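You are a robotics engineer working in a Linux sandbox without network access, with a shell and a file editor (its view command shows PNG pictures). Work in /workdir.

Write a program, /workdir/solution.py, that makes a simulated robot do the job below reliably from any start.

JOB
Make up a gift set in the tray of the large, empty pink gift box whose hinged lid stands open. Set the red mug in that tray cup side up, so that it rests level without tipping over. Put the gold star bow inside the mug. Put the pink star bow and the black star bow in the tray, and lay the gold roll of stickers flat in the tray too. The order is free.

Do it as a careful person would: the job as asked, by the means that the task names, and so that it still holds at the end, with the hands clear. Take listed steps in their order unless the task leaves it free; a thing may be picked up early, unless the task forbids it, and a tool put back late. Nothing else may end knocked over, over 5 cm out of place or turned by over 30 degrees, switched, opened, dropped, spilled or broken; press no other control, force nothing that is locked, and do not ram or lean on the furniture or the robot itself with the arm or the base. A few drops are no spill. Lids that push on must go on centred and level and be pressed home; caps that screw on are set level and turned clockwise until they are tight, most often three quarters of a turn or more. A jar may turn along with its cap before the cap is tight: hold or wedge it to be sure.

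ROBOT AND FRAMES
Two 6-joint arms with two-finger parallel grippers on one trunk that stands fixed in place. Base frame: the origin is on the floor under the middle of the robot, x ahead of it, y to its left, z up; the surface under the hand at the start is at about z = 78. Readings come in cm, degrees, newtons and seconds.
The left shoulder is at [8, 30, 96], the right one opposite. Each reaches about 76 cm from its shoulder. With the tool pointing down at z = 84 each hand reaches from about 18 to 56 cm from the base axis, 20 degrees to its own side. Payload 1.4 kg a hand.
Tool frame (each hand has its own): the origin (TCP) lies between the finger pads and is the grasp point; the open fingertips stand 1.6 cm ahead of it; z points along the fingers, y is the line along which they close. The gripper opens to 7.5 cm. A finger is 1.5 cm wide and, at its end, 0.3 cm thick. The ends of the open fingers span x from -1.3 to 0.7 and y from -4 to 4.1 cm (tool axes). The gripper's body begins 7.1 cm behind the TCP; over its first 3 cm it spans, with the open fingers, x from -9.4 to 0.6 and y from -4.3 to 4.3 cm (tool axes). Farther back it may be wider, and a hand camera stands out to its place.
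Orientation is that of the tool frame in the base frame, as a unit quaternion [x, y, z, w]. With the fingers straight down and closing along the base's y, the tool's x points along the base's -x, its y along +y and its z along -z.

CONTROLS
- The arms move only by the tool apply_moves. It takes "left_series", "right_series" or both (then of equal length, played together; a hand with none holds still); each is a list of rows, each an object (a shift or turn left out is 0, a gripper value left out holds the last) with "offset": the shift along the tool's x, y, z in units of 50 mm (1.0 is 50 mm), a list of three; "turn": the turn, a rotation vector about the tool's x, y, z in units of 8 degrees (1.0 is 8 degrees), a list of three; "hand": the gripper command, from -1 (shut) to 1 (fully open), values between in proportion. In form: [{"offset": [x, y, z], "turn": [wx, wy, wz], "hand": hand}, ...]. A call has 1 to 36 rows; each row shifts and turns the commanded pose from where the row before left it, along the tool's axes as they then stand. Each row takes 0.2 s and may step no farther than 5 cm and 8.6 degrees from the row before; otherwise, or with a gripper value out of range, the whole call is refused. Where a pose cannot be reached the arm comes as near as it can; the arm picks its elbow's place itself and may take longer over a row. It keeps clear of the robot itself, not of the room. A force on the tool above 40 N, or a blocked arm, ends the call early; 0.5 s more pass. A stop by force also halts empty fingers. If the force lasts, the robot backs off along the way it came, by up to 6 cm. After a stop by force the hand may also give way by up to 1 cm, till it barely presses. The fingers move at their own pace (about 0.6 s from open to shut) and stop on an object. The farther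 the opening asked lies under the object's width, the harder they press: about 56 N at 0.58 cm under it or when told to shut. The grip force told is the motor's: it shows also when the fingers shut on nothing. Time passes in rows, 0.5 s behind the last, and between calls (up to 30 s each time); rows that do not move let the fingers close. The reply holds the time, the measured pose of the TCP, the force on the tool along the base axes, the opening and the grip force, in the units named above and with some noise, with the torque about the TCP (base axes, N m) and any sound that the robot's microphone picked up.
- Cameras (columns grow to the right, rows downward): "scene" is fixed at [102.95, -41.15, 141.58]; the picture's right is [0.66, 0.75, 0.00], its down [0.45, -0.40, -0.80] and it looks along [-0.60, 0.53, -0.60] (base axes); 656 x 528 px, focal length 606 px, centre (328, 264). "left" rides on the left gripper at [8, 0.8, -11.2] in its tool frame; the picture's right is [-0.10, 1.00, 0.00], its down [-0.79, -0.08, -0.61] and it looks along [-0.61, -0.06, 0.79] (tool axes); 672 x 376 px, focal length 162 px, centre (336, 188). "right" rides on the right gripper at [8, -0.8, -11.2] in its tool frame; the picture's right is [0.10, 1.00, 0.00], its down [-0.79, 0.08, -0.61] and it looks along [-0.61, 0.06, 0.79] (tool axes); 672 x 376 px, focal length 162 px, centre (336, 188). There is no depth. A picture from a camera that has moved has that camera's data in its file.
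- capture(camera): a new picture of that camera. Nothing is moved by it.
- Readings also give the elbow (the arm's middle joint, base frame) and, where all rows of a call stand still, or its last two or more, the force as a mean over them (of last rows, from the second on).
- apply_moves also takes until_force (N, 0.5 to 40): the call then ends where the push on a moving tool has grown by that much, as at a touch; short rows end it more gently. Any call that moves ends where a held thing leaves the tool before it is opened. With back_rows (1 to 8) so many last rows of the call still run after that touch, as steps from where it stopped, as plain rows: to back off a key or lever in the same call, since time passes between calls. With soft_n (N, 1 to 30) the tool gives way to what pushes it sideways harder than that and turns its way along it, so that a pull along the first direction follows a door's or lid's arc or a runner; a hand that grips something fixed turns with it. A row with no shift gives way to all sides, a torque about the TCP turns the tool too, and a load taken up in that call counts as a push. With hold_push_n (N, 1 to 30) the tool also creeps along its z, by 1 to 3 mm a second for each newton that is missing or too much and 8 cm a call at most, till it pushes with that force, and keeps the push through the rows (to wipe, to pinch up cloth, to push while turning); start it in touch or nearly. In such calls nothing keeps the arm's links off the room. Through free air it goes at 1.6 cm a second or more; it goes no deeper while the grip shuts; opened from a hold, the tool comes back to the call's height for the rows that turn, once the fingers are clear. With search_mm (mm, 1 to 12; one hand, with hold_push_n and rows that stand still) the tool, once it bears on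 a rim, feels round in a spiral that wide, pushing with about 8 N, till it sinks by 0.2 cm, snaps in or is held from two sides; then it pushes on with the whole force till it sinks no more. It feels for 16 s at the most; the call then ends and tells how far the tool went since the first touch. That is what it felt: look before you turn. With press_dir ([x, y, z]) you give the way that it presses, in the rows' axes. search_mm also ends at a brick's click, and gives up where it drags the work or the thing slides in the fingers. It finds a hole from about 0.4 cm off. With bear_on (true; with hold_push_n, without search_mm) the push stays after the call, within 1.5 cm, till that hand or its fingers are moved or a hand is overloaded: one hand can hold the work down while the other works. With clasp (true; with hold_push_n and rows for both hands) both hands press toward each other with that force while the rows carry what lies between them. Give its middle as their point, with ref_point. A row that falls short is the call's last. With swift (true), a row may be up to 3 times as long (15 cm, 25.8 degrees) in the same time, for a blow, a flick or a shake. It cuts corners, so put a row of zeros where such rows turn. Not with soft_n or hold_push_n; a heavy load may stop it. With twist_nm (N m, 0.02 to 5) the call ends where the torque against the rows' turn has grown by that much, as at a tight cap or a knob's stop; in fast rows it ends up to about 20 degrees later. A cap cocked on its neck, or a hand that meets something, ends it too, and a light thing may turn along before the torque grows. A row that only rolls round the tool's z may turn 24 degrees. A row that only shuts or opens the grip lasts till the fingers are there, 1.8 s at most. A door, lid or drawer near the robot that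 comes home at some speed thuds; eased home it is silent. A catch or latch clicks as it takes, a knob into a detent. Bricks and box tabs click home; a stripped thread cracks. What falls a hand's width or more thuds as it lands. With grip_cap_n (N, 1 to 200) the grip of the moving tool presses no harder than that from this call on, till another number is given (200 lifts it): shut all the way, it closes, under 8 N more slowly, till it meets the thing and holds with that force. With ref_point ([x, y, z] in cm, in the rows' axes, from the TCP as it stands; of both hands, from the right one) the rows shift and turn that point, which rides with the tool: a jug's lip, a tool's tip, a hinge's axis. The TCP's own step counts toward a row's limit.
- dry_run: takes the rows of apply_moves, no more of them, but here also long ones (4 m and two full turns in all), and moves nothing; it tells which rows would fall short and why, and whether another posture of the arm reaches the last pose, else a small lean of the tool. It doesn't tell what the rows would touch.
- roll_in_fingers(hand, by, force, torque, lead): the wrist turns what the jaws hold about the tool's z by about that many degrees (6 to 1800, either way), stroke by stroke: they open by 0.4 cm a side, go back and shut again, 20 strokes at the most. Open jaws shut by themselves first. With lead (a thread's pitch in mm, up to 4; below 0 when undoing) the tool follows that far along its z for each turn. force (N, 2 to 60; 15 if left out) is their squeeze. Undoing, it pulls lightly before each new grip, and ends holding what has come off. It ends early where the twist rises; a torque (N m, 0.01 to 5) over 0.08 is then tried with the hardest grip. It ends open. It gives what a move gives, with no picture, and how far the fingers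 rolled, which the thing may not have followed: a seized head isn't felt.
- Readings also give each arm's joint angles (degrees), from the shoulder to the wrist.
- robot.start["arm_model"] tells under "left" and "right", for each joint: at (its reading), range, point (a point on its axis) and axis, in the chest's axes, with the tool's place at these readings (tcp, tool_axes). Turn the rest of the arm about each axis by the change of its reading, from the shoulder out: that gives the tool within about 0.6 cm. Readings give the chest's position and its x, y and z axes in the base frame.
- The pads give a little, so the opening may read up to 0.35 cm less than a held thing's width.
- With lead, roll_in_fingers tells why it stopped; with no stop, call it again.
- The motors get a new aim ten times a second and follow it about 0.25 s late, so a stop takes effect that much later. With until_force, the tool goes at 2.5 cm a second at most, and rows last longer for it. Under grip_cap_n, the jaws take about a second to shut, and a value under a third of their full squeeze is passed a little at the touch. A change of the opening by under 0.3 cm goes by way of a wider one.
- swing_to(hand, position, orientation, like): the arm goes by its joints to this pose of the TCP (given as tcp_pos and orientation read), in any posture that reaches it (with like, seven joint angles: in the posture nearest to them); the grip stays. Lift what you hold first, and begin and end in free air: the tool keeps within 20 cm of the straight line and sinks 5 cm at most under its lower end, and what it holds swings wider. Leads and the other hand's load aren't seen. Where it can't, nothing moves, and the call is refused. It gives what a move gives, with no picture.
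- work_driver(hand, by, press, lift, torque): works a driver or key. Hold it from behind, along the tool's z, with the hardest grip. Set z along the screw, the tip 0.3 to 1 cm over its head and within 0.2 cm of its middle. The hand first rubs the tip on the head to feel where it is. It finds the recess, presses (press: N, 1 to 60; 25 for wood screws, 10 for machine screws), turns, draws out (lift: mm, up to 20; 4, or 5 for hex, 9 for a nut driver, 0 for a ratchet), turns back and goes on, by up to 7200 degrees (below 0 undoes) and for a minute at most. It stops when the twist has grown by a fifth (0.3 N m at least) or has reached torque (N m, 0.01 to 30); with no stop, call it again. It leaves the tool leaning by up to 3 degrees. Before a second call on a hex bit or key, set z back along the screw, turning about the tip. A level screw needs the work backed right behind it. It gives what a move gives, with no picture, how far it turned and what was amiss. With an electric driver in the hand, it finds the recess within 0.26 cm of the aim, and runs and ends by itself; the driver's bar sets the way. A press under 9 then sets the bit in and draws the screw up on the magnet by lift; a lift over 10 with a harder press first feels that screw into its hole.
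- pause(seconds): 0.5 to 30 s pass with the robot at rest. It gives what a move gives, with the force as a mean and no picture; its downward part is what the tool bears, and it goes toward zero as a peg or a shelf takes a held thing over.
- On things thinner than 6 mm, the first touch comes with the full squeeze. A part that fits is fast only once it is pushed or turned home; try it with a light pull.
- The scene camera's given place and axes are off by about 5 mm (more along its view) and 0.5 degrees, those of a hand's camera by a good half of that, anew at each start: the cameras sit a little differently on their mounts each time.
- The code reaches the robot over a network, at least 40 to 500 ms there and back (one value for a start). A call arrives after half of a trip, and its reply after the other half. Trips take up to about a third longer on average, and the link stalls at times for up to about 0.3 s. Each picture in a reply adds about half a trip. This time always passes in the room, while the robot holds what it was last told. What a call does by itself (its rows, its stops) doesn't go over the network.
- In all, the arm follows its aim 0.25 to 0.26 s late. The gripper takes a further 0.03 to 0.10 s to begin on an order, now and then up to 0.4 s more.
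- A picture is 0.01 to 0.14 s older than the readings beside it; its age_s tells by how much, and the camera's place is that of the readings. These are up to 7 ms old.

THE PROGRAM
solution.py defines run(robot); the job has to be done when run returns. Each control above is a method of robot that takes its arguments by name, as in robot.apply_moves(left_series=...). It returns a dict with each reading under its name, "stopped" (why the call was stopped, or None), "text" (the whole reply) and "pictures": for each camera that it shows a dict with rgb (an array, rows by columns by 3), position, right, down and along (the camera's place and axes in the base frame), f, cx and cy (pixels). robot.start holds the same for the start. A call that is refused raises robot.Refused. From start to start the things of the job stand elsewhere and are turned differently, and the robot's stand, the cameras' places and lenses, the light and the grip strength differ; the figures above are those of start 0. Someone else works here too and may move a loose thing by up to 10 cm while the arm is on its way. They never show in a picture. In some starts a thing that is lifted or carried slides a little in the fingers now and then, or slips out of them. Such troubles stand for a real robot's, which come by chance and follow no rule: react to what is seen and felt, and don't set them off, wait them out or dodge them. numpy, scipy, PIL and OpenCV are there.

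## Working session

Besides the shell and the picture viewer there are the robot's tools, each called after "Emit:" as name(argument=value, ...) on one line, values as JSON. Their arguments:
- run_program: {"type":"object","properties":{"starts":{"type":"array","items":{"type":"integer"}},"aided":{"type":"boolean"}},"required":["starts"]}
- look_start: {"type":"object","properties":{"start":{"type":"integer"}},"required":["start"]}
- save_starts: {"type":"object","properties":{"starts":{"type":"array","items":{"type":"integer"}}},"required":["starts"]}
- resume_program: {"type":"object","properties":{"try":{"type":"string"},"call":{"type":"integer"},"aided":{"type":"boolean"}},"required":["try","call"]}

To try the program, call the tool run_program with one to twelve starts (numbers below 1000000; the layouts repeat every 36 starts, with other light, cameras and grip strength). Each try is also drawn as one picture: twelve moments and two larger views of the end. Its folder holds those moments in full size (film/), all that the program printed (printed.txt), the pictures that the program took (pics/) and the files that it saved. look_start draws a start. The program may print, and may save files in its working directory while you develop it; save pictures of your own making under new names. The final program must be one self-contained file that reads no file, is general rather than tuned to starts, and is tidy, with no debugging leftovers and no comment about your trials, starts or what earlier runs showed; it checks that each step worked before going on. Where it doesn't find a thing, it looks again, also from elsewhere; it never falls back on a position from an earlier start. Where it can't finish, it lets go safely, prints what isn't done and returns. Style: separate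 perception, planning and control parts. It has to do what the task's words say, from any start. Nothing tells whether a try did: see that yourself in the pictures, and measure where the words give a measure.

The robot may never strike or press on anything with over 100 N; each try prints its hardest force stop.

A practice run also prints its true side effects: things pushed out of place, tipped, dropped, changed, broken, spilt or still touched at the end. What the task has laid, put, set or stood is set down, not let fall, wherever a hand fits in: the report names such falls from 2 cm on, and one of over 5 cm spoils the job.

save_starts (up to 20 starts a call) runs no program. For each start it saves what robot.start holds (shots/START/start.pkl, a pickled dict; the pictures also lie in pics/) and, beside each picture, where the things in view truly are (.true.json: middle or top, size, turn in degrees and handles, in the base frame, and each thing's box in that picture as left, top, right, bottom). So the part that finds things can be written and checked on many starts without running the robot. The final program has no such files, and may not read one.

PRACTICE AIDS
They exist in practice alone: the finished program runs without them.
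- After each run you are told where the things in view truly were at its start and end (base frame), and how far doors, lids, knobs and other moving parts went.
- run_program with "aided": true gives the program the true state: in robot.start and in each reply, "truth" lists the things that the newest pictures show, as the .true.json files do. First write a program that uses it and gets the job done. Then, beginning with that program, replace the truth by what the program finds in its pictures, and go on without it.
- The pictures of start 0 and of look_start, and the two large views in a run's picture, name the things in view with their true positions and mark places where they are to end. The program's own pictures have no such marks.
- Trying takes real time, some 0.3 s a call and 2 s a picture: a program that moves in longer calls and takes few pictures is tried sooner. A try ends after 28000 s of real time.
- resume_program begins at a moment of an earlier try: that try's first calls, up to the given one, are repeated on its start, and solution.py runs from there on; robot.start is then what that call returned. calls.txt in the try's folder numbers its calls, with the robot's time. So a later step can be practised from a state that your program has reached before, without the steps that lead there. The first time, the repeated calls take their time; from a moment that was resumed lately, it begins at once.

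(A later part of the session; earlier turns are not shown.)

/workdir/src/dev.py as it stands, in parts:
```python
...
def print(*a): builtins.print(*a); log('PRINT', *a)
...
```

Emit:
run_program(starts=[1036,1037,1038,1039,1040,1041,1042,1043,1044,1045,1046,1047])

```text
start 1036: the program ran to its end; ended at 227 s after 180 calls; force stops 0; side effects: none; picture: runs/058_start1036/film.png
truly, at the start (base frame, cm): mug middle [60.6, 35.5, 82.7], turned 3.0 degrees; pink large magnetic gift box tray top [72.0, 1.0, 78.2], turned -92.0 degrees; star bow middle [42.1, 48.9, 78.9], turned 89.0 degrees; star bow middle [41.8, 20.8, 78.9], turned 77.0 degrees; star bow middle [34.1, 37.4, 78.9], turned -122.0 degrees; seal sticker roll middle [48.0, -7.6, 79.5], turned 96.0 degrees; cord offcut middle [41.9, -17.0, 78.2]; black rag middle [42.4, 7.0, 78.2]; sliding gift box middle [61.0, 85.0, 80.2], turned -180.0 degrees
truly, at the end (base frame, cm): mug middle [67.4, 3.2, 83.0], turned -14.0 degrees; pink large magnetic gift box tray top [72.0, 1.0, 78.2], turned -92.0 degrees; star bow middle [65.9, 3.6, 79.9], turned 48.0 degrees; star bow middle [64.9, -9.4, 79.2], turned 23.0 degrees; star bow middle [69.1, 11.7, 79.2], turned -149.0 degrees; seal sticker roll middle [69.4, -4.6, 79.8], turned 69.0 degrees; cord offcut middle [41.9, -17.0, 78.2]
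truly, parts that move: pink sliding gift box ribbon tab turns from -150 (shut) to 150 (open) degrees: -0 at the start, -0 to -0 on the way, -0 at the end; gold magnetic gift box lid turns from 0 (shut) to 125 (open) degrees: -0 at the start, -0 to -0 on the way, -0 at the end; pink sliding gift box drawer slides from 0 (shut) to 100 (open) mm: -0 at the start, -0 to -0 on the way, -0 at the end; gold magnetic gift box ribbon tab turns from -150 (shut) to 150 (open) degrees: 0 at the start, 0 to 0 on the way, 0 at the end; pink large magnetic gift box lid turns from 0 (shut) to 125 (open) degrees: 125 at the start, 125 to 125 on the way, 125 at the end; pink large magnetic gift box ribbon tab turns from -150 (shut) to 150 (open) degrees: -124.6 at the start, -124.6 to -124.6 on the way, -124.6 at the end
The gift set is made up.

start 1037: the program ran to its end; ended at 366 s after 221 calls; force stops 0; side effects: none; picture: runs/058_start1037/film.png
truly, at the start (base frame, cm): mug middle [65.8, 18.1, 82.7], turned 157.0 degrees; pink large magnetic gift box tray top [67.0, -9.0, 78.2], turned -92.0 degrees; star bow middle [38.4, 43.9, 78.9], turned -132.0 degrees; star bow middle [33.4, 15.0, 78.9], turned -86.0 degrees; star bow middle [23.9, 29.3, 78.9], turned 79.0 degrees; seal sticker roll middle [26.4, -23.5, 79.5], turned -172.0 degrees; cord offcut middle [36.9, -27.0, 78.2]; black rag middle [37.4, -3.0, 78.2]; ribbon spool middle [58.0, 59.0, 79.4], turned -164.0 degrees; large magnetic gift box middle [67.0, -9.0, 81.5], turned -92.0 degrees; gold magnetic gift box ribbon tab middle [75.8, 25.0, 79.3], turned to 0.0 degrees (shut -150.0, open 150.0); gold magnetic gift box lid middle [80.8, 25.0, 82.9], turned to -0.0 degrees (shut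 0.0, open 125.0); magnetic gift box middle [82.0, 25.0, 80.5], turned -90.0 degrees; pink sliding gift box ribbon tab middle [78.4, 49.0, 80.3], turned to -0.0 degrees (shut -150.0, open 150.0)
truly, at the end (base frame, cm): mug middle [62.6, 3.3, 83.0], turned 154.0 degrees; pink large magnetic gift box tray top [67.0, -9.0, 78.2], turned -92.0 degrees; star bow middle [64.6, 2.4, 79.9], turned -173.0 degrees; star bow middle [64.5, -18.6, 79.2], turned -153.0 degrees; star bow middle [73.1, -18.4, 79.2], turned -37.0 degrees; seal sticker roll middle [61.6, -8.9, 79.8], turned 110.0 degrees; ribbon spool middle [58.0, 59.0, 79.4], turned -164.0 degrees; cord offcut middle [36.9, -27.0, 78.2]
truly, parts that move: gold magnetic gift box ribbon tab turns from -150 (shut) to 150 (open) degrees: 0 at the start, 0 to 0 on the way, 0 at the end; gold magnetic gift box lid turns from 0 (shut) to 125 (open) degrees: -0 at the start, -0 to -0 on the way, -0 at the end; pink sliding gift box ribbon tab turns from -150 (shut) to 150 (open) degrees: -0 at the start, -0 to -0 on the way, -0 at the end; pink magnetic gift box ribbon tab turns from -150 (shut) to 150 (open) degrees: 0 at the start, 0 to 0 on the way, 0 at the end; pink large magnetic gift box lid turns from 0 (shut) to 125 (open) degrees: 125 at the start, 125 to 125 on the way, 125 at the end; pink large magnetic gift box ribbon tab turns from -150 (shut) to 150 (open) degrees: -124.6 at the start, -124.6 to -124.6 on the way, -124.6 at the end; pink sliding gift box drawer slides from 0 (shut) to 100 (open) mm: -0 at the start, -0 to -0 on the way, -0 at the end; pink magnetic gift box lid turns from 0 (shut) to 125 (open) degrees: -0 at the start, -0 to -0 on the way, -0 at the end
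Setback: the black star bow is not where it was
The gift set is made up.

start 1038: the program ran to its end; ended at 386 s after 229 calls; force stops 0; side effects: none; picture: runs/058_start1038/film.png
truly, at the start (base frame, cm): mug middle [71.1, 20.7, 82.7], turned -151.0 degrees; pink large magnetic gift box tray top [77.0, -14.0, 78.2], turned -92.0 degrees; star bow middle [42.6, 27.2, 78.9], turned 63.0 degrees; star bow middle [47.5, 6.8, 78.9], turned 105.0 degrees; star bow middle [35.2, 13.1, 78.9], turned 102.0 degrees; seal sticker roll middle [53.3, -21.8, 79.5], turned 87.0 degrees; cord offcut middle [46.9, -32.0, 78.2]; black rag middle [47.4, -8.0, 78.2]; ribbon spool middle [68.0, 54.0, 79.4], turned -164.0 degrees; large magnetic gift box middle [77.0, -14.0, 81.5], turned -92.0 degrees
truly, at the end (base frame, cm): mug middle [72.0, -3.4, 83.0], turned -119.0 degrees; pink large magnetic gift box tray top [77.0, -14.0, 78.2], turned -92.0 degrees; star bow middle [74.3, -20.2, 79.2], turned 72.0 degrees; star bow middle [69.1, -24.7, 79.2], turned 49.0 degrees; seal sticker roll middle [72.8, -12.3, 79.8], turned 132.0 degrees; cord offcut middle [46.9, -32.0, 78.2]; ribbon spool middle [68.0, 54.0, 79.4], turned -164.0 degrees
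truly, parts that move: gold magnetic gift box lid turns from 0 (shut) to 125 (open) degrees: -0 at the start, -0 to -0 on the way, -0 at the end; pink sliding gift box drawer slides from 0 (shut) to 100 (open) mm: -0 at the start, -0 to -0 on the way, -0 at the end; pink sliding gift box ribbon tab turns from -150 (shut) to 150 (open) degrees: -0 at the start, -0 to -0 on the way, -0 at the end; pink large magnetic gift box lid turns from 0 (shut) to 125 (open) degrees: 125 at the start, 125 to 125 on the way, 125 at the end; pink large magnetic gift box ribbon tab turns from -150 (shut) to 150 (open) degrees: -124.6 at the start, -125 to -124.6 on the way, -125 at the end; gold magnetic gift box ribbon tab turns from -150 (shut) to 150 (open) degrees: 0 at the start, 0 to 0 on the way, 0 at the end; pink magnetic gift box lid turns from 0 (shut) to 125 (open) degrees: -0 at the start, -0 to -0 on the way, -0 at the end
The gift set is made up.

start 1039: the program ran to its end; ended at 333 s after 211 calls; force stops 0; side effects: none; picture: runs/058_start1039/film.png
truly, at the start (base frame, cm): mug middle [53.6, 28.3, 82.7], turned -154.0 degrees; pink large magnetic gift box tray top [62.0, -9.0, 78.2], turned -92.0 degrees; star bow middle [42.1, 16.9, 78.9], turned -80.0 degrees; star bow middle [32.3, 13.2, 78.9], turned 169.0 degrees; star bow middle [23.5, 32.7, 78.9], turned 174.0 degrees; seal sticker roll middle [29.0, -21.7, 79.5], turned 83.0 degrees; cord offcut middle [31.9, -27.0, 78.2]; ribbon spool middle [53.0, 59.0, 79.4], turned -164.0 degrees; sliding gift box middle [51.0, 75.0, 80.2], turned -180.0 degrees; black rag middle [32.4, -3.0, 78.2]; large magnetic gift box middle [62.0, -9.0, 81.5], turned -92.0 degrees; smoothing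 block middle [51.0, 92.0, 79.1], turned -100.0 degrees; pink magnetic gift box lid middle [69.6, 73.0, 83.9], turned to -0.0 degrees (shut 0.0, open 125.0)
truly, at the end (base frame, cm): mug middle [56.9, -0.7, 83.0], turned -126.0 degrees; pink large magnetic gift box tray top [62.0, -9.0, 78.2], turned -92.0 degrees; star bow middle [58.0, 0.9, 79.9], turned -36.0 degrees; star bow middle [58.8, -18.4, 79.2], turned 124.0 degrees; star bow middle [57.7, -9.5, 79.2], turned 58.0 degrees; seal sticker roll middle [65.7, -12.2, 79.8], turned 59.0 degrees; ribbon spool middle [53.0, 59.0, 79.4], turned -164.0 degrees; cord offcut middle [31.9, -27.0, 78.2]
truly, parts that move: pink magnetic gift box lid turns from 0 (shut) to 125 (open) degrees: -0 at the start, -0 to -0 on the way, -0 at the end; gold magnetic gift box ribbon tab turns from -150 (shut) to 150 (open) degrees: 0 at the start, 0 to 0 on the way, 0 at the end; gold magnetic gift box lid turns from 0 (shut) to 125 (open) degrees: -0 at the start, -0 to -0 on the way, -0 at the end; pink sliding gift box ribbon tab turns from -150 (shut) to 150 (open) degrees: -0 at the start, -0 to -0 on the way, -0 at the end; pink sliding gift box drawer slides from 0 (shut) to 100 (open) mm: -0 at the start, -0 to -0 on the way, -0 at the end; pink large magnetic gift box lid turns from 0 (shut) to 125 (open) degrees: 125 at the start, 125 to 125 on the way, 125 at the end; pink large magnetic gift box ribbon tab turns from -150 (shut) to 150 (open) degrees: -124.6 at the start, -124.6 to -124.6 on the way, -124.6 at the end; pink magnetic gift box ribbon tab turns from -150 (shut) to 150 (open) degrees: 0 at the start, 0 to 0 on the way, 0 at the end
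The gift set is made up.

start 1040: the program ran to its end; ended at 319 s after 210 calls; force stops 0; side effects: none; picture: runs/058_start1040/film.png
truly, at the start (base frame, cm): mug middle [57.1, 31.2, 82.7], turned 179.0 degrees; pink large magnetic gift box tray top [67.0, -4.0, 78.2], turned -92.0 degrees; star bow middle [44.2, 31.6, 78.9], turned 54.0 degrees; star bow middle [34.2, 32.5, 78.9], turned 16.0 degrees; star bow middle [22.7, 17.0, 78.9], turned -23.0 degrees; seal sticker roll middle [48.9, -16.2, 79.5], turned 96.0 degrees; cord offcut middle [36.9, -22.0, 78.2]; black rag middle [37.4, 2.0, 78.2]; sliding gift box middle [56.0, 80.0, 80.2], turned -180.0 degrees; large magnetic gift box middle [67.0, -4.0, 81.5], turned -92.0 degrees
truly, at the end (base frame, cm): mug middle [60.8, -3.1, 83.0], turned 130.0 degrees; pink large magnetic gift box tray top [67.0, -4.0, 78.2], turned -92.0 degrees; star bow middle [63.1, 5.4, 79.2], turned 9.0 degrees; star bow middle [61.4, -13.1, 79.2], turned -36.0 degrees; seal sticker roll middle [71.8, -13.0, 79.8], turned 93.0 degrees; cord offcut middle [36.9, -22.0, 78.2]
truly, parts that move: gold magnetic gift box lid turns from 0 (shut) to 125 (open) degrees: -0 at the start, -0 to -0 on the way, -0 at the end; pink sliding gift box drawer slides from 0 (shut) to 100 (open) mm: -0 at the start, -0 to -0 on the way, -0 at the end; pink sliding gift box ribbon tab turns from -150 (shut) to 150 (open) degrees: -0 at the start, -0 to -0 on the way, -0 at the end; gold magnetic gift box ribbon tab turns from -150 (shut) to 150 (open) degrees: 0 at the start, 0 to 0 on the way, 0 at the end; pink large magnetic gift box lid turns from 0 (shut) to 125 (open) degrees: 125 at the start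, 125 to 125 on the way, 125 at the end; pink large magnetic gift box ribbon tab turns from -150 (shut) to 150 (open) degrees: -124.6 at the start, -124.6 to -124.6 on the way, -124.6 at the end
Setback: the fingers met something over the black star bow
The gift set is made up.

start 1041: the program ran to its end; ended at 325 s after 209 calls; force stops 0; side effects: none; picture: runs/058_start1041/film.png
truly, at the start (base frame, cm): mug middle [57.9, 22.0, 82.7], turned 67.0 degrees; pink large magnetic gift box tray top [72.0, -14.0, 78.2], turned -92.0 degrees; star bow middle [45.3, 14.0, 78.9], turned 83.0 degrees; star bow middle [57.4, 8.2, 78.9], turned 77.0 degrees; star bow middle [29.8, 13.7, 78.9], turned 39.0 degrees; seal sticker roll middle [45.0, -22.5, 79.5], turned -37.0 degrees; cord offcut middle [41.9, -32.0, 78.2]; black rag middle [42.4, -8.0, 78.2]; ribbon spool middle [63.0, 54.0, 79.4], turned -164.0 degrees; large magnetic gift box middle [72.0, -14.0, 81.5], turned -92.0 degrees; gold magnetic gift box ribbon tab middle [80.8, 20.0, 79.3], turned to 0.0 degrees (shut -150.0, open 150.0)
truly, at the end (base frame, cm): mug middle [66.4, -1.4, 83.0], turned 16.0 degrees; pink large magnetic gift box tray top [72.0, -14.0, 78.2], turned -92.0 degrees; star bow middle [64.4, -1.5, 79.9], turned 50.0 degrees; star bow middle [69.6, -19.1, 79.2], turned 46.0 degrees; star bow middle [64.9, -24.6, 79.2], turned -16.0 degrees; seal sticker roll middle [68.1, -11.3, 79.8], turned -31.0 degrees; cord offcut middle [41.9, -32.0, 78.2]; ribbon spool middle [63.0, 54.0, 79.4], turned -164.0 degrees
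truly, parts that move: gold magnetic gift box ribbon tab turns from -150 (shut) to 150 (open) degrees: 0 at the start, 0 to 0 on the way, 0 at the end; gold magnetic gift box lid turns from 0 (shut) to 125 (open) degrees: -0 at the start, -0 to -0 on the way, -0 at the end; pink sliding gift box ribbon tab turns from -150 (shut) to 150 (open) degrees: -0 at the start, -0 to -0 on the way, -0 at the end; pink sliding gift box drawer slides from 0 (shut) to 100 (open) mm: -0 at the start, -0 to -0 on the way, -0 at the end; pink large magnetic gift box lid turns from 0 (shut) to 125 (open) degrees: 125 at the start, 125 to 125 on the way, 125 at the end; pink large magnetic gift box ribbon tab turns from -150 (shut) to 150 (open) degrees: -124.6 at the start, -124.7 to -124.6 on the way, -124.7 at the end
The gift set is made up.

start 1042: the program ran to its end; ended at 303 s after 186 calls; force stops 0; side effects: none; picture: runs/058_start1042/film.png
truly, at the start (base frame, cm): mug middle [65.9, 8.3, 82.7], turned 75.0 degrees; pink large magnetic gift box tray top [67.0, -19.0, 78.2], turned -92.0 degrees; star bow middle [39.2, 26.3, 78.9], turned -105.0 degrees; star bow middle [29.1, 11.9, 78.9], turned -103.0 degrees; star bow middle [29.0, 20.8, 78.9], turned -172.0 degrees; seal sticker roll middle [34.3, -27.4, 79.5], turned -105.0 degrees; cord offcut middle [36.9, -37.0, 78.2]; black rag middle [37.4, -13.0, 78.2]; ribbon spool middle [58.0, 49.0, 79.4], turned -164.0 degrees; large magnetic gift box middle [67.0, -19.0, 81.5], turned -92.0 degrees; sliding gift box middle [56.0, 65.0, 80.2], turned -180.0 degrees; gold magnetic gift box ribbon tab middle [75.8, 15.0, 79.3], turned to 0.0 degrees (shut -150.0, open 150.0); pink sliding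 gift box ribbon tab middle [78.4, 39.0, 80.3], turned to -0.0 degrees (shut -150.0, open 150.0); gold magnetic gift box lid middle [80.8, 15.0, 82.9], turned to -0.0 degrees (shut 0.0, open 125.0); pink magnetic gift box ribbon tab middle [68.3, 63.0, 79.6], turned to 0.0 degrees (shut -150.0, open 150.0)
truly, at the end (base frame, cm): mug middle [62.8, -7.8, 83.0], turned 24.0 degrees; pink large magnetic gift box tray top [67.0, -19.0, 78.2], turned -92.0 degrees; star bow middle [71.1, -28.6, 79.2], turned -162.0 degrees; star bow middle [62.2, -28.1, 79.2], turned 108.0 degrees; seal sticker roll middle [61.3, -18.7, 79.8], turned -118.0 degrees; cord offcut middle [36.9, -37.0, 78.2]; ribbon spool middle [58.0, 49.0, 79.4], turned -164.0 degrees
truly, parts that move: gold magnetic gift box ribbon tab turns from -150 (shut) to 150 (open) degrees: 0 at the start, 0 to 0 on the way, 0 at the end; pink sliding gift box ribbon tab turns from -150 (shut) to 150 (open) degrees: -0 at the start, -0 to -0 on the way, -0 at the end; gold magnetic gift box lid turns from 0 (shut) to 125 (open) degrees: -0 at the start, -0 to -0 on the way, -0 at the end; pink magnetic gift box ribbon tab turns from -150 (shut) to 150 (open) degrees: 0 at the start, 0 to 0 on the way, 0 at the end; pink large magnetic gift box lid turns from 0 (shut) to 125 (open) degrees: 125 at the start, 125 to 125 on the way, 125 at the end; pink sliding gift box drawer slides from 0 (shut) to 100 (open) mm: -0 at the start, -0 to -0 on the way, -0 at the end; pink magnetic gift box lid turns from 0 (shut) to 125 (open) degrees: -0 at the start, -0 to -0 on the way, -0 at the end; pink large magnetic gift box ribbon tab turns from -150 (shut) to 150 (open) degrees: -124.6 at the start, -124.7 to -124.6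 on the way, -124.7 at the end
The gift set is made up.

start 1043: the program ran to its end; ended at 286 s after 176 calls; force stops 0; side effects: none; picture: runs/058_start1043/film.png
truly, at the start (base frame, cm): mug middle [52.1, 21.1, 82.7], turned -87.0 degrees; pink large magnetic gift box tray top [67.0, -14.0, 78.2], turned -92.0 degrees; star bow middle [30.5, 27.2, 78.9], turned -118.0 degrees; star bow middle [28.5, 17.9, 78.9], turned 115.0 degrees; star bow middle [42.7, 20.8, 78.9], turned -70.0 degrees; seal sticker roll middle [31.8, -23.8, 79.5], turned 145.0 degrees; cord offcut middle [36.9, -32.0, 78.2]; black rag middle [37.4, -8.0, 78.2]; ribbon spool middle [58.0, 54.0, 79.4], turned -164.0 degrees; large magnetic gift box middle [67.0, -14.0, 81.5], turned -92.0 degrees; gold magnetic gift box ribbon tab middle [75.8, 20.0, 79.3], turned to 0.0 degrees (shut -150.0, open 150.0); pink sliding gift box ribbon tab middle [78.4, 44.0, 80.3], turned to -0.0 degrees (shut -150.0, open 150.0); gold magnetic gift box lid middle [80.8, 20.0, 82.9], turned to -0.0 degrees (shut 0.0, open 125.0); sliding gift box middle [56.0, 70.0, 80.2], turned -180.0 degrees; magnetic gift box middle [82.0, 20.0, 80.5], turned -90.0 degrees
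truly, at the end (base frame, cm): mug middle [62.1, -5.8, 83.0], turned -63.0 degrees; star bow middle [64.0, -23.2, 79.2], turned 56.0 degrees; star bow middle [72.4, -23.7, 79.2], turned -99.0 degrees; seal sticker roll middle [60.0, -13.8, 79.8], turned 170.0 degrees; cord offcut middle [36.9, -32.0, 78.2]; ribbon spool middle [58.0, 54.0, 79.4], turned -164.0 degrees; sliding gift box middle [56.0, 70.0, 80.2], turned -180.0 degrees
truly, parts that move: gold magnetic gift box ribbon tab turns from -150 (shut) to 150 (open) degrees: 0 at the start, 0 to 0 on the way, 0 at the end; pink sliding gift box ribbon tab turns from -150 (shut) to 150 (open) degrees: -0 at the start, -0 to -0 on the way, -0 at the end; gold magnetic gift box lid turns from 0 (shut) to 125 (open) degrees: -0 at the start, -0 to -0 on the way, -0 at the end; pink sliding gift box drawer slides from 0 (shut) to 100 (open) mm: -0 at the start, -0 to -0 on the way, -0 at the end; pink large magnetic gift box lid turns from 0 (shut) to 125 (open) degrees: 125 at the start, 125 to 125 on the way, 125 at the end; pink large magnetic gift box ribbon tab turns from -150 (shut) to 150 (open) degrees: -124.6 at the start, -124.6 to -124.6 on the way, -124.6 at the end
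The gift set is made up.

start 1044: the program ran to its end; ended at 325 s after 180 calls; force stops 0; side effects: none; picture: runs/058_start1044/film.png
truly, at the start (base frame, cm): mug middle [60.0, 21.9, 82.7], turned 25.0 degrees; pink large magnetic gift box tray top [72.0, -9.0, 78.2], turned -92.0 degrees; star bow middle [40.2, 42.5, 78.9], turned 168.0 degrees; star bow middle [32.6, 16.4, 78.9], turned -68.0 degrees; star bow middle [30.4, 27.0, 78.9], turned 9.0 degrees; seal sticker roll middle [49.4, -18.6, 79.5], turned -152.0 degrees; cord offcut middle [41.9, -27.0, 78.2]; black rag middle [42.4, -3.0, 78.2]; ribbon spool middle [63.0, 59.0, 79.4], turned -164.0 degrees; large magnetic gift box middle [72.0, -9.0, 81.5], turned -92.0 degrees; gold magnetic gift box ribbon tab middle [80.8, 25.0, 79.3], turned to 0.0 degrees (shut -150.0, open 150.0)
truly, at the end (base frame, cm): mug middle [67.6, 1.5, 83.0], turned -7.0 degrees; pink large magnetic gift box tray top [72.0, -9.0, 78.2], turned -92.0 degrees; star bow middle [66.0, 1.5, 79.9], turned 88.0 degrees; star bow middle [64.6, -15.4, 79.2], turned -132.0 degrees; star bow middle [70.9, -19.8, 79.2], turned -70.0 degrees; seal sticker roll middle [67.9, -7.9, 79.8], turned -145.0 degrees; cord offcut middle [41.9, -27.0, 78.2]; ribbon spool middle [63.0, 59.0, 79.4], turned -164.0 degrees; sliding gift box middle [61.0, 75.0, 80.2], turned -180.0 degrees
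truly, parts that move: gold magnetic gift box ribbon tab turns from -150 (shut) to 150 (open) degrees: 0 at the start, 0 to 0 on the way, 0 at the end; pink sliding gift box ribbon tab turns from -150 (shut) to 150 (open) degrees: -0 at the start, -0 to -0 on the way, -0 at the end; pink magnetic gift box ribbon tab turns from -150 (shut) to 150 (open) degrees: 0 at the start, 0 to 0 on the way, 0 at the end; gold magnetic gift box lid turns from 0 (shut) to 125 (open) degrees: -0 at the start, -0 to -0 on the way, -0 at the end; pink sliding gift box drawer slides from 0 (shut) to 100 (open) mm: -0 at the start, -0 to -0 on the way, -0 at the end; pink large magnetic gift box lid turns from 0 (shut) to 125 (open) degrees: 125 at the start, 125 to 125 on the way, 125 at the end; pink large magnetic gift box ribbon tab turns from -150 (shut) to 150 (open) degrees: -124.6 at the start, -124.6 to -124.6 on the way, -124.6 at the end
The gift set is made up.

start 1045: the program ran to its end; ended at 389 s after 269 calls; force stops 0; side effects: none; picture: runs/058_start1045/film.png
truly, at the start (base frame, cm): mug middle [65.4, 11.2, 82.7], turned -117.0 degrees; pink large magnetic gift box tray top [67.0, -19.0, 78.2], turned -92.0 degrees; star bow middle [50.7, 9.7, 78.9], turned 58.0 degrees; star bow middle [37.8, 19.3, 78.9], turned -153.0 degrees; star bow middle [24.3, 23.2, 78.9], turned 90.0 degrees; seal sticker roll middle [32.5, -31.3, 79.5], turned 163.0 degrees; cord offcut middle [36.9, -37.0, 78.2]; black rag middle [37.4, -13.0, 78.2]; ribbon spool middle [58.0, 49.0, 79.4], turned -164.0 degrees; large magnetic gift box middle [67.0, -19.0, 81.5], turned -92.0 degrees; sliding gift box middle [56.0, 65.0, 80.2], turned -180.0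 degrees; gold magnetic gift box ribbon tab middle [75.8, 15.0, 79.3], turned to 0.0 degrees (shut -150.0, open 150.0); pink sliding gift box ribbon tab middle [78.4, 39.0, 80.3], turned to -0.0 degrees (shut -150.0, open 150.0); gold magnetic gift box lid middle [80.8, 15.0, 82.9], turned to -0.0 degrees (shut 0.0, open 125.0); pink magnetic gift box ribbon tab middle [68.3, 63.0, 79.6], turned to 0.0 degrees (shut -150.0, open 150.0)
truly, at the end (base frame, cm): mug middle [71.0, -26.2, 83.0], turned 133.0 degrees; pink large magnetic gift box tray top [67.0, -19.0, 78.2], turned -92.0 degrees; star bow middle [71.6, -27.7, 79.9], turned -26.0 degrees; star bow middle [62.9, -9.7, 79.2], turned 170.0 degrees; star bow middle [63.4, -17.9, 79.2], turned -11.0 degrees; seal sticker roll middle [62.8, -27.4, 79.8], turned 168.0 degrees; cord offcut middle [36.9, -37.0, 78.2]; ribbon spool middle [58.0, 49.0, 79.4], turned -164.0 degrees
truly, parts that move: gold magnetic gift box ribbon tab turns from -150 (shut) to 150 (open) degrees: 0 at the start, 0 to 0 on the way, 0 at the end; pink sliding gift box ribbon tab turns from -150 (shut) to 150 (open) degrees: -0 at the start, -0 to -0 on the way, -0 at the end; gold magnetic gift box lid turns from 0 (shut) to 125 (open) degrees: -0 at the start, -0 to -0 on the way, -0 at the end; pink magnetic gift box ribbon tab turns from -150 (shut) to 150 (open) degrees: 0 at the start, 0 to 0 on the way, 0 at the end; pink sliding gift box drawer slides from 0 (shut) to 100 (open) mm: -0 at the start, -0 to -0 on the way, -0 at the end; pink large magnetic gift box lid turns from 0 (shut) to 125 (open) degrees: 125 at the start, 125 to 125 on the way, 125 at the end; pink large magnetic gift box ribbon tab turns from -150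 (shut) to 150 (open) degrees: -124.6 at the start, -124.6 to -124.6 on the way, -124.6 at the end; pink magnetic gift box lid turns from 0 (shut) to 125 (open) degrees: -0 at the start, -0 to -0 on the way, -0 at the end
Setback: the red mug slipped out
The gift set is made up.

start 1046: the program ran to its end; ended at 322 s after 214 calls; force stops 0; side effects: none; picture: runs/058_start1046/film.png
truly, at the start (base frame, cm): mug middle [66.1, 28.6, 82.7], turned 127.0 degrees; pink large magnetic gift box tray top [72.0, -9.0, 78.2], turned -92.0 degrees; star bow middle [45.2, 24.7, 78.9], turned 160.0 degrees; star bow middle [49.3, 12.4, 78.9], turned -139.0 degrees; star bow middle [28.4, 20.2, 78.9], turned 148.0 degrees; seal sticker roll middle [52.7, -21.2, 79.5], turned -61.0 degrees; cord offcut middle [41.9, -27.0, 78.2]; black rag middle [42.4, -3.0, 78.2]; ribbon spool middle [63.0, 59.0, 79.4], turned -164.0 degrees; large magnetic gift box middle [72.0, -9.0, 81.5], turned -92.0 degrees; gold magnetic gift box ribbon tab middle [80.8, 25.0, 79.3], turned to 0.0 degrees (shut -150.0, open 150.0)
truly, at the end (base frame, cm): mug middle [67.9, 1.1, 83.0], turned 34.0 degrees; pink large magnetic gift box tray top [72.0, -9.0, 78.2], turned -92.0 degrees; star bow middle [64.7, -15.2, 79.2], turned 170.0 degrees; star bow middle [71.3, -19.8, 79.2], turned 72.0 degrees; seal sticker roll middle [67.9, -8.9, 79.8], turned -71.0 degrees; cord offcut middle [41.9, -27.0, 78.2]; ribbon spool middle [63.0, 59.0, 79.4], turned -164.0 degrees; sliding gift box middle [61.0, 75.0, 80.2], turned -180.0 degrees
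truly, parts that move: gold magnetic gift box ribbon tab turns from -150 (shut) to 150 (open) degrees: 0 at the start, 0 to 0 on the way, 0 at the end; gold magnetic gift box lid turns from 0 (shut) to 125 (open) degrees: -0 at the start, -0 to -0 on the way, -0 at the end; pink sliding gift box drawer slides from 0 (shut) to 100 (open) mm: -0 at the start, -0 to -0 on the way, -0 at the end; pink sliding gift box ribbon tab turns from -150 (shut) to 150 (open) degrees: -0 at the start, -0 to -0 on the way, -0 at the end; pink large magnetic gift box lid turns from 0 (shut) to 125 (open) degrees: 125 at the start, 125 to 125 on the way, 125 at the end; pink large magnetic gift box ribbon tab turns from -150 (shut) to 150 (open) degrees: -124.6 at the start, -124.6 to -124.6 on the way, -124.6 at the end; pink magnetic gift box ribbon tab turns from -150 (shut) to 150 (open) degrees: 0 at the start, 0 to 0 on the way, 0 at the end
The gift set is made up.

start 1047: the program ran to its end; ended at 314 s after 224 calls; force stops 0; side effects: none; picture: runs/058_start1047/film.png
truly, at the start (base frame, cm): mug middle [74.0, 13.6, 82.7], turned -168.0 degrees; pink large magnetic gift box tray top [77.0, -14.0, 78.2], turned -92.0 degrees; star bow middle [48.6, 20.0, 78.9], turned 79.0 degrees; star bow middle [49.0, 7.2, 78.9], turned -103.0 degrees; star bow middle [36.9, 20.1, 78.9], turned 146.0 degrees; seal sticker roll middle [43.4, -21.8, 79.5], turned 170.0 degrees; cord offcut middle [46.9, -32.0, 78.2]; black rag middle [47.4, -8.0, 78.2]; ribbon spool middle [68.0, 54.0, 79.4], turned -164.0 degrees; large magnetic gift box middle [77.0, -14.0, 81.5], turned -92.0 degrees
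truly, at the end (base frame, cm): mug middle [72.8, -4.9, 83.0], turned 46.0 degrees; pink large magnetic gift box tray top [77.0, -14.0, 78.2], turned -92.0 degrees; star bow middle [73.2, -26.0, 79.2], turned -160.0 degrees; star bow middle [70.4, -20.1, 79.2], turned 77.0 degrees; seal sticker roll middle [74.6, -14.2, 79.8], turned 151.0 degrees; cord offcut middle [46.9, -32.0, 78.2]
truly, parts that move: gold magnetic gift box lid turns from 0 (shut) to 125 (open) degrees: -0 at the start, -0 to -0 on the way, -0 at the end; gold magnetic gift box ribbon tab turns from -150 (shut) to 150 (open) degrees: 0 at the start, 0 to 0 on the way, 0 at the end; pink sliding gift box ribbon tab turns from -150 (shut) to 150 (open) degrees: -0 at the start, -0 to -0 on the way, -0 at the end; pink large magnetic gift box lid turns from 0 (shut) to 125 (open) degrees: 125 at the start, 125 to 125 on the way, 125 at the end; pink sliding gift box drawer slides from 0 (shut) to 100 (open) mm: -0 at the start, -0 to -0 on the way, -0 at the end; pink large magnetic gift box ribbon tab turns from -150 (shut) to 150 (open) degrees: -124.6 at the start, -124.6 to -124.6 on the way, -124.6 at the end
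Setback: the gold star bow is not where it was
The gift set is made up.
```

```bash
cd /workdir && cat inmug.py; cat > axes.py <<'E'
import sys, numpy as np
out=[]
for a in sys.argv[1:]:
    s,*v=a.split(','); v=np.array(v,float).reshape(2,3)
    p=v[:,:2]-1.9*np.c_[np.cos(np.radians(v[:,2])),np.sin(np.radians(v[:,2]))]
    out.append(f"{s}:{p[0,0]:.1f},{p[0,1]:.1f}:{p[1,0]:.1f},{p[1,1]:.1f}")
print(*out)
E
python3 inmug.py 058 $(python3 axes.py 1038,71.1,20.7,-151,72,-3.4,-119 1040,57.1,31.2,179,60.8,-3.1,130 1042,65.9,8.3,75,62.8,-7.8,24 1043,52.1,21.1,-87,62.1,-5.8,-63 1046,66.1,28.6,127,67.9,1.1,34 1047,74,13.6,-168,72.8,-4.9,46)
```

```text
# usage: inmug.py run start:sx,sy:ex,ey ...   crops of the hand pictures that look most steeply into the mug
import sys,glob,json,numpy as np,cv2
run=sys.argv[1]; rows=[]
for a in sys.argv[2:]:
    s,*places=a.split(':'); tiles=[]
    fs=sorted(glob.glob(f'runs/{run}_start{s}/pics/*_left.json')+glob.glob(f'runs/{run}_start{s}/pics/*_right.json'))
    for k,pl in enumerate(places):
        p=np.array([*map(float,pl.split(',')),84.]); c=[]
        for i,f in enumerate(fs):
            if k==0 and i<6 or k==1 and i<len(fs)-5: continue
            j=json.load(open(f)); d=p-np.array(j['position']); l=np.array([j['right'],j['down'],j['along']])@d
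            if l[2]<3: continue
            u=np.array([j['cx'],j['cy']])+j['f']*l[:2]/l[2]
            if not(0<u[0]<672 and 0<u[1]<376): continue
            c.append((np.hypot(*d[:2])/-d[2],f,u,j['f']*9/l[2]))
        for _,f,u,r in (sorted(c,key=lambda x:x[0])+[(0,None,0,0)]*3)[:3]:
            if f is None: tiles.append(np.zeros((200,200,3),np.uint8)); continue
            im=cv2.imread(f[:-4]+'png'); r=int(r)
            t=cv2.resize(cv2.getRectSubPix(im,(2*r,2*r),tuple(map(float,u))),(200,200),interpolation=cv2.INTER_CUBIC)
            t=(255*(t/255.)**0.65).astype(np.uint8)
            cv2.putText(t,f"{s} {f.split('/')[-1][:5]}",(2,14),0,0.5,(0,255,0),1); tiles.append(t)
    rows.append(np.hstack(tiles))
cv2.imwrite('v/inmug.png',np.vstack(rows))
```

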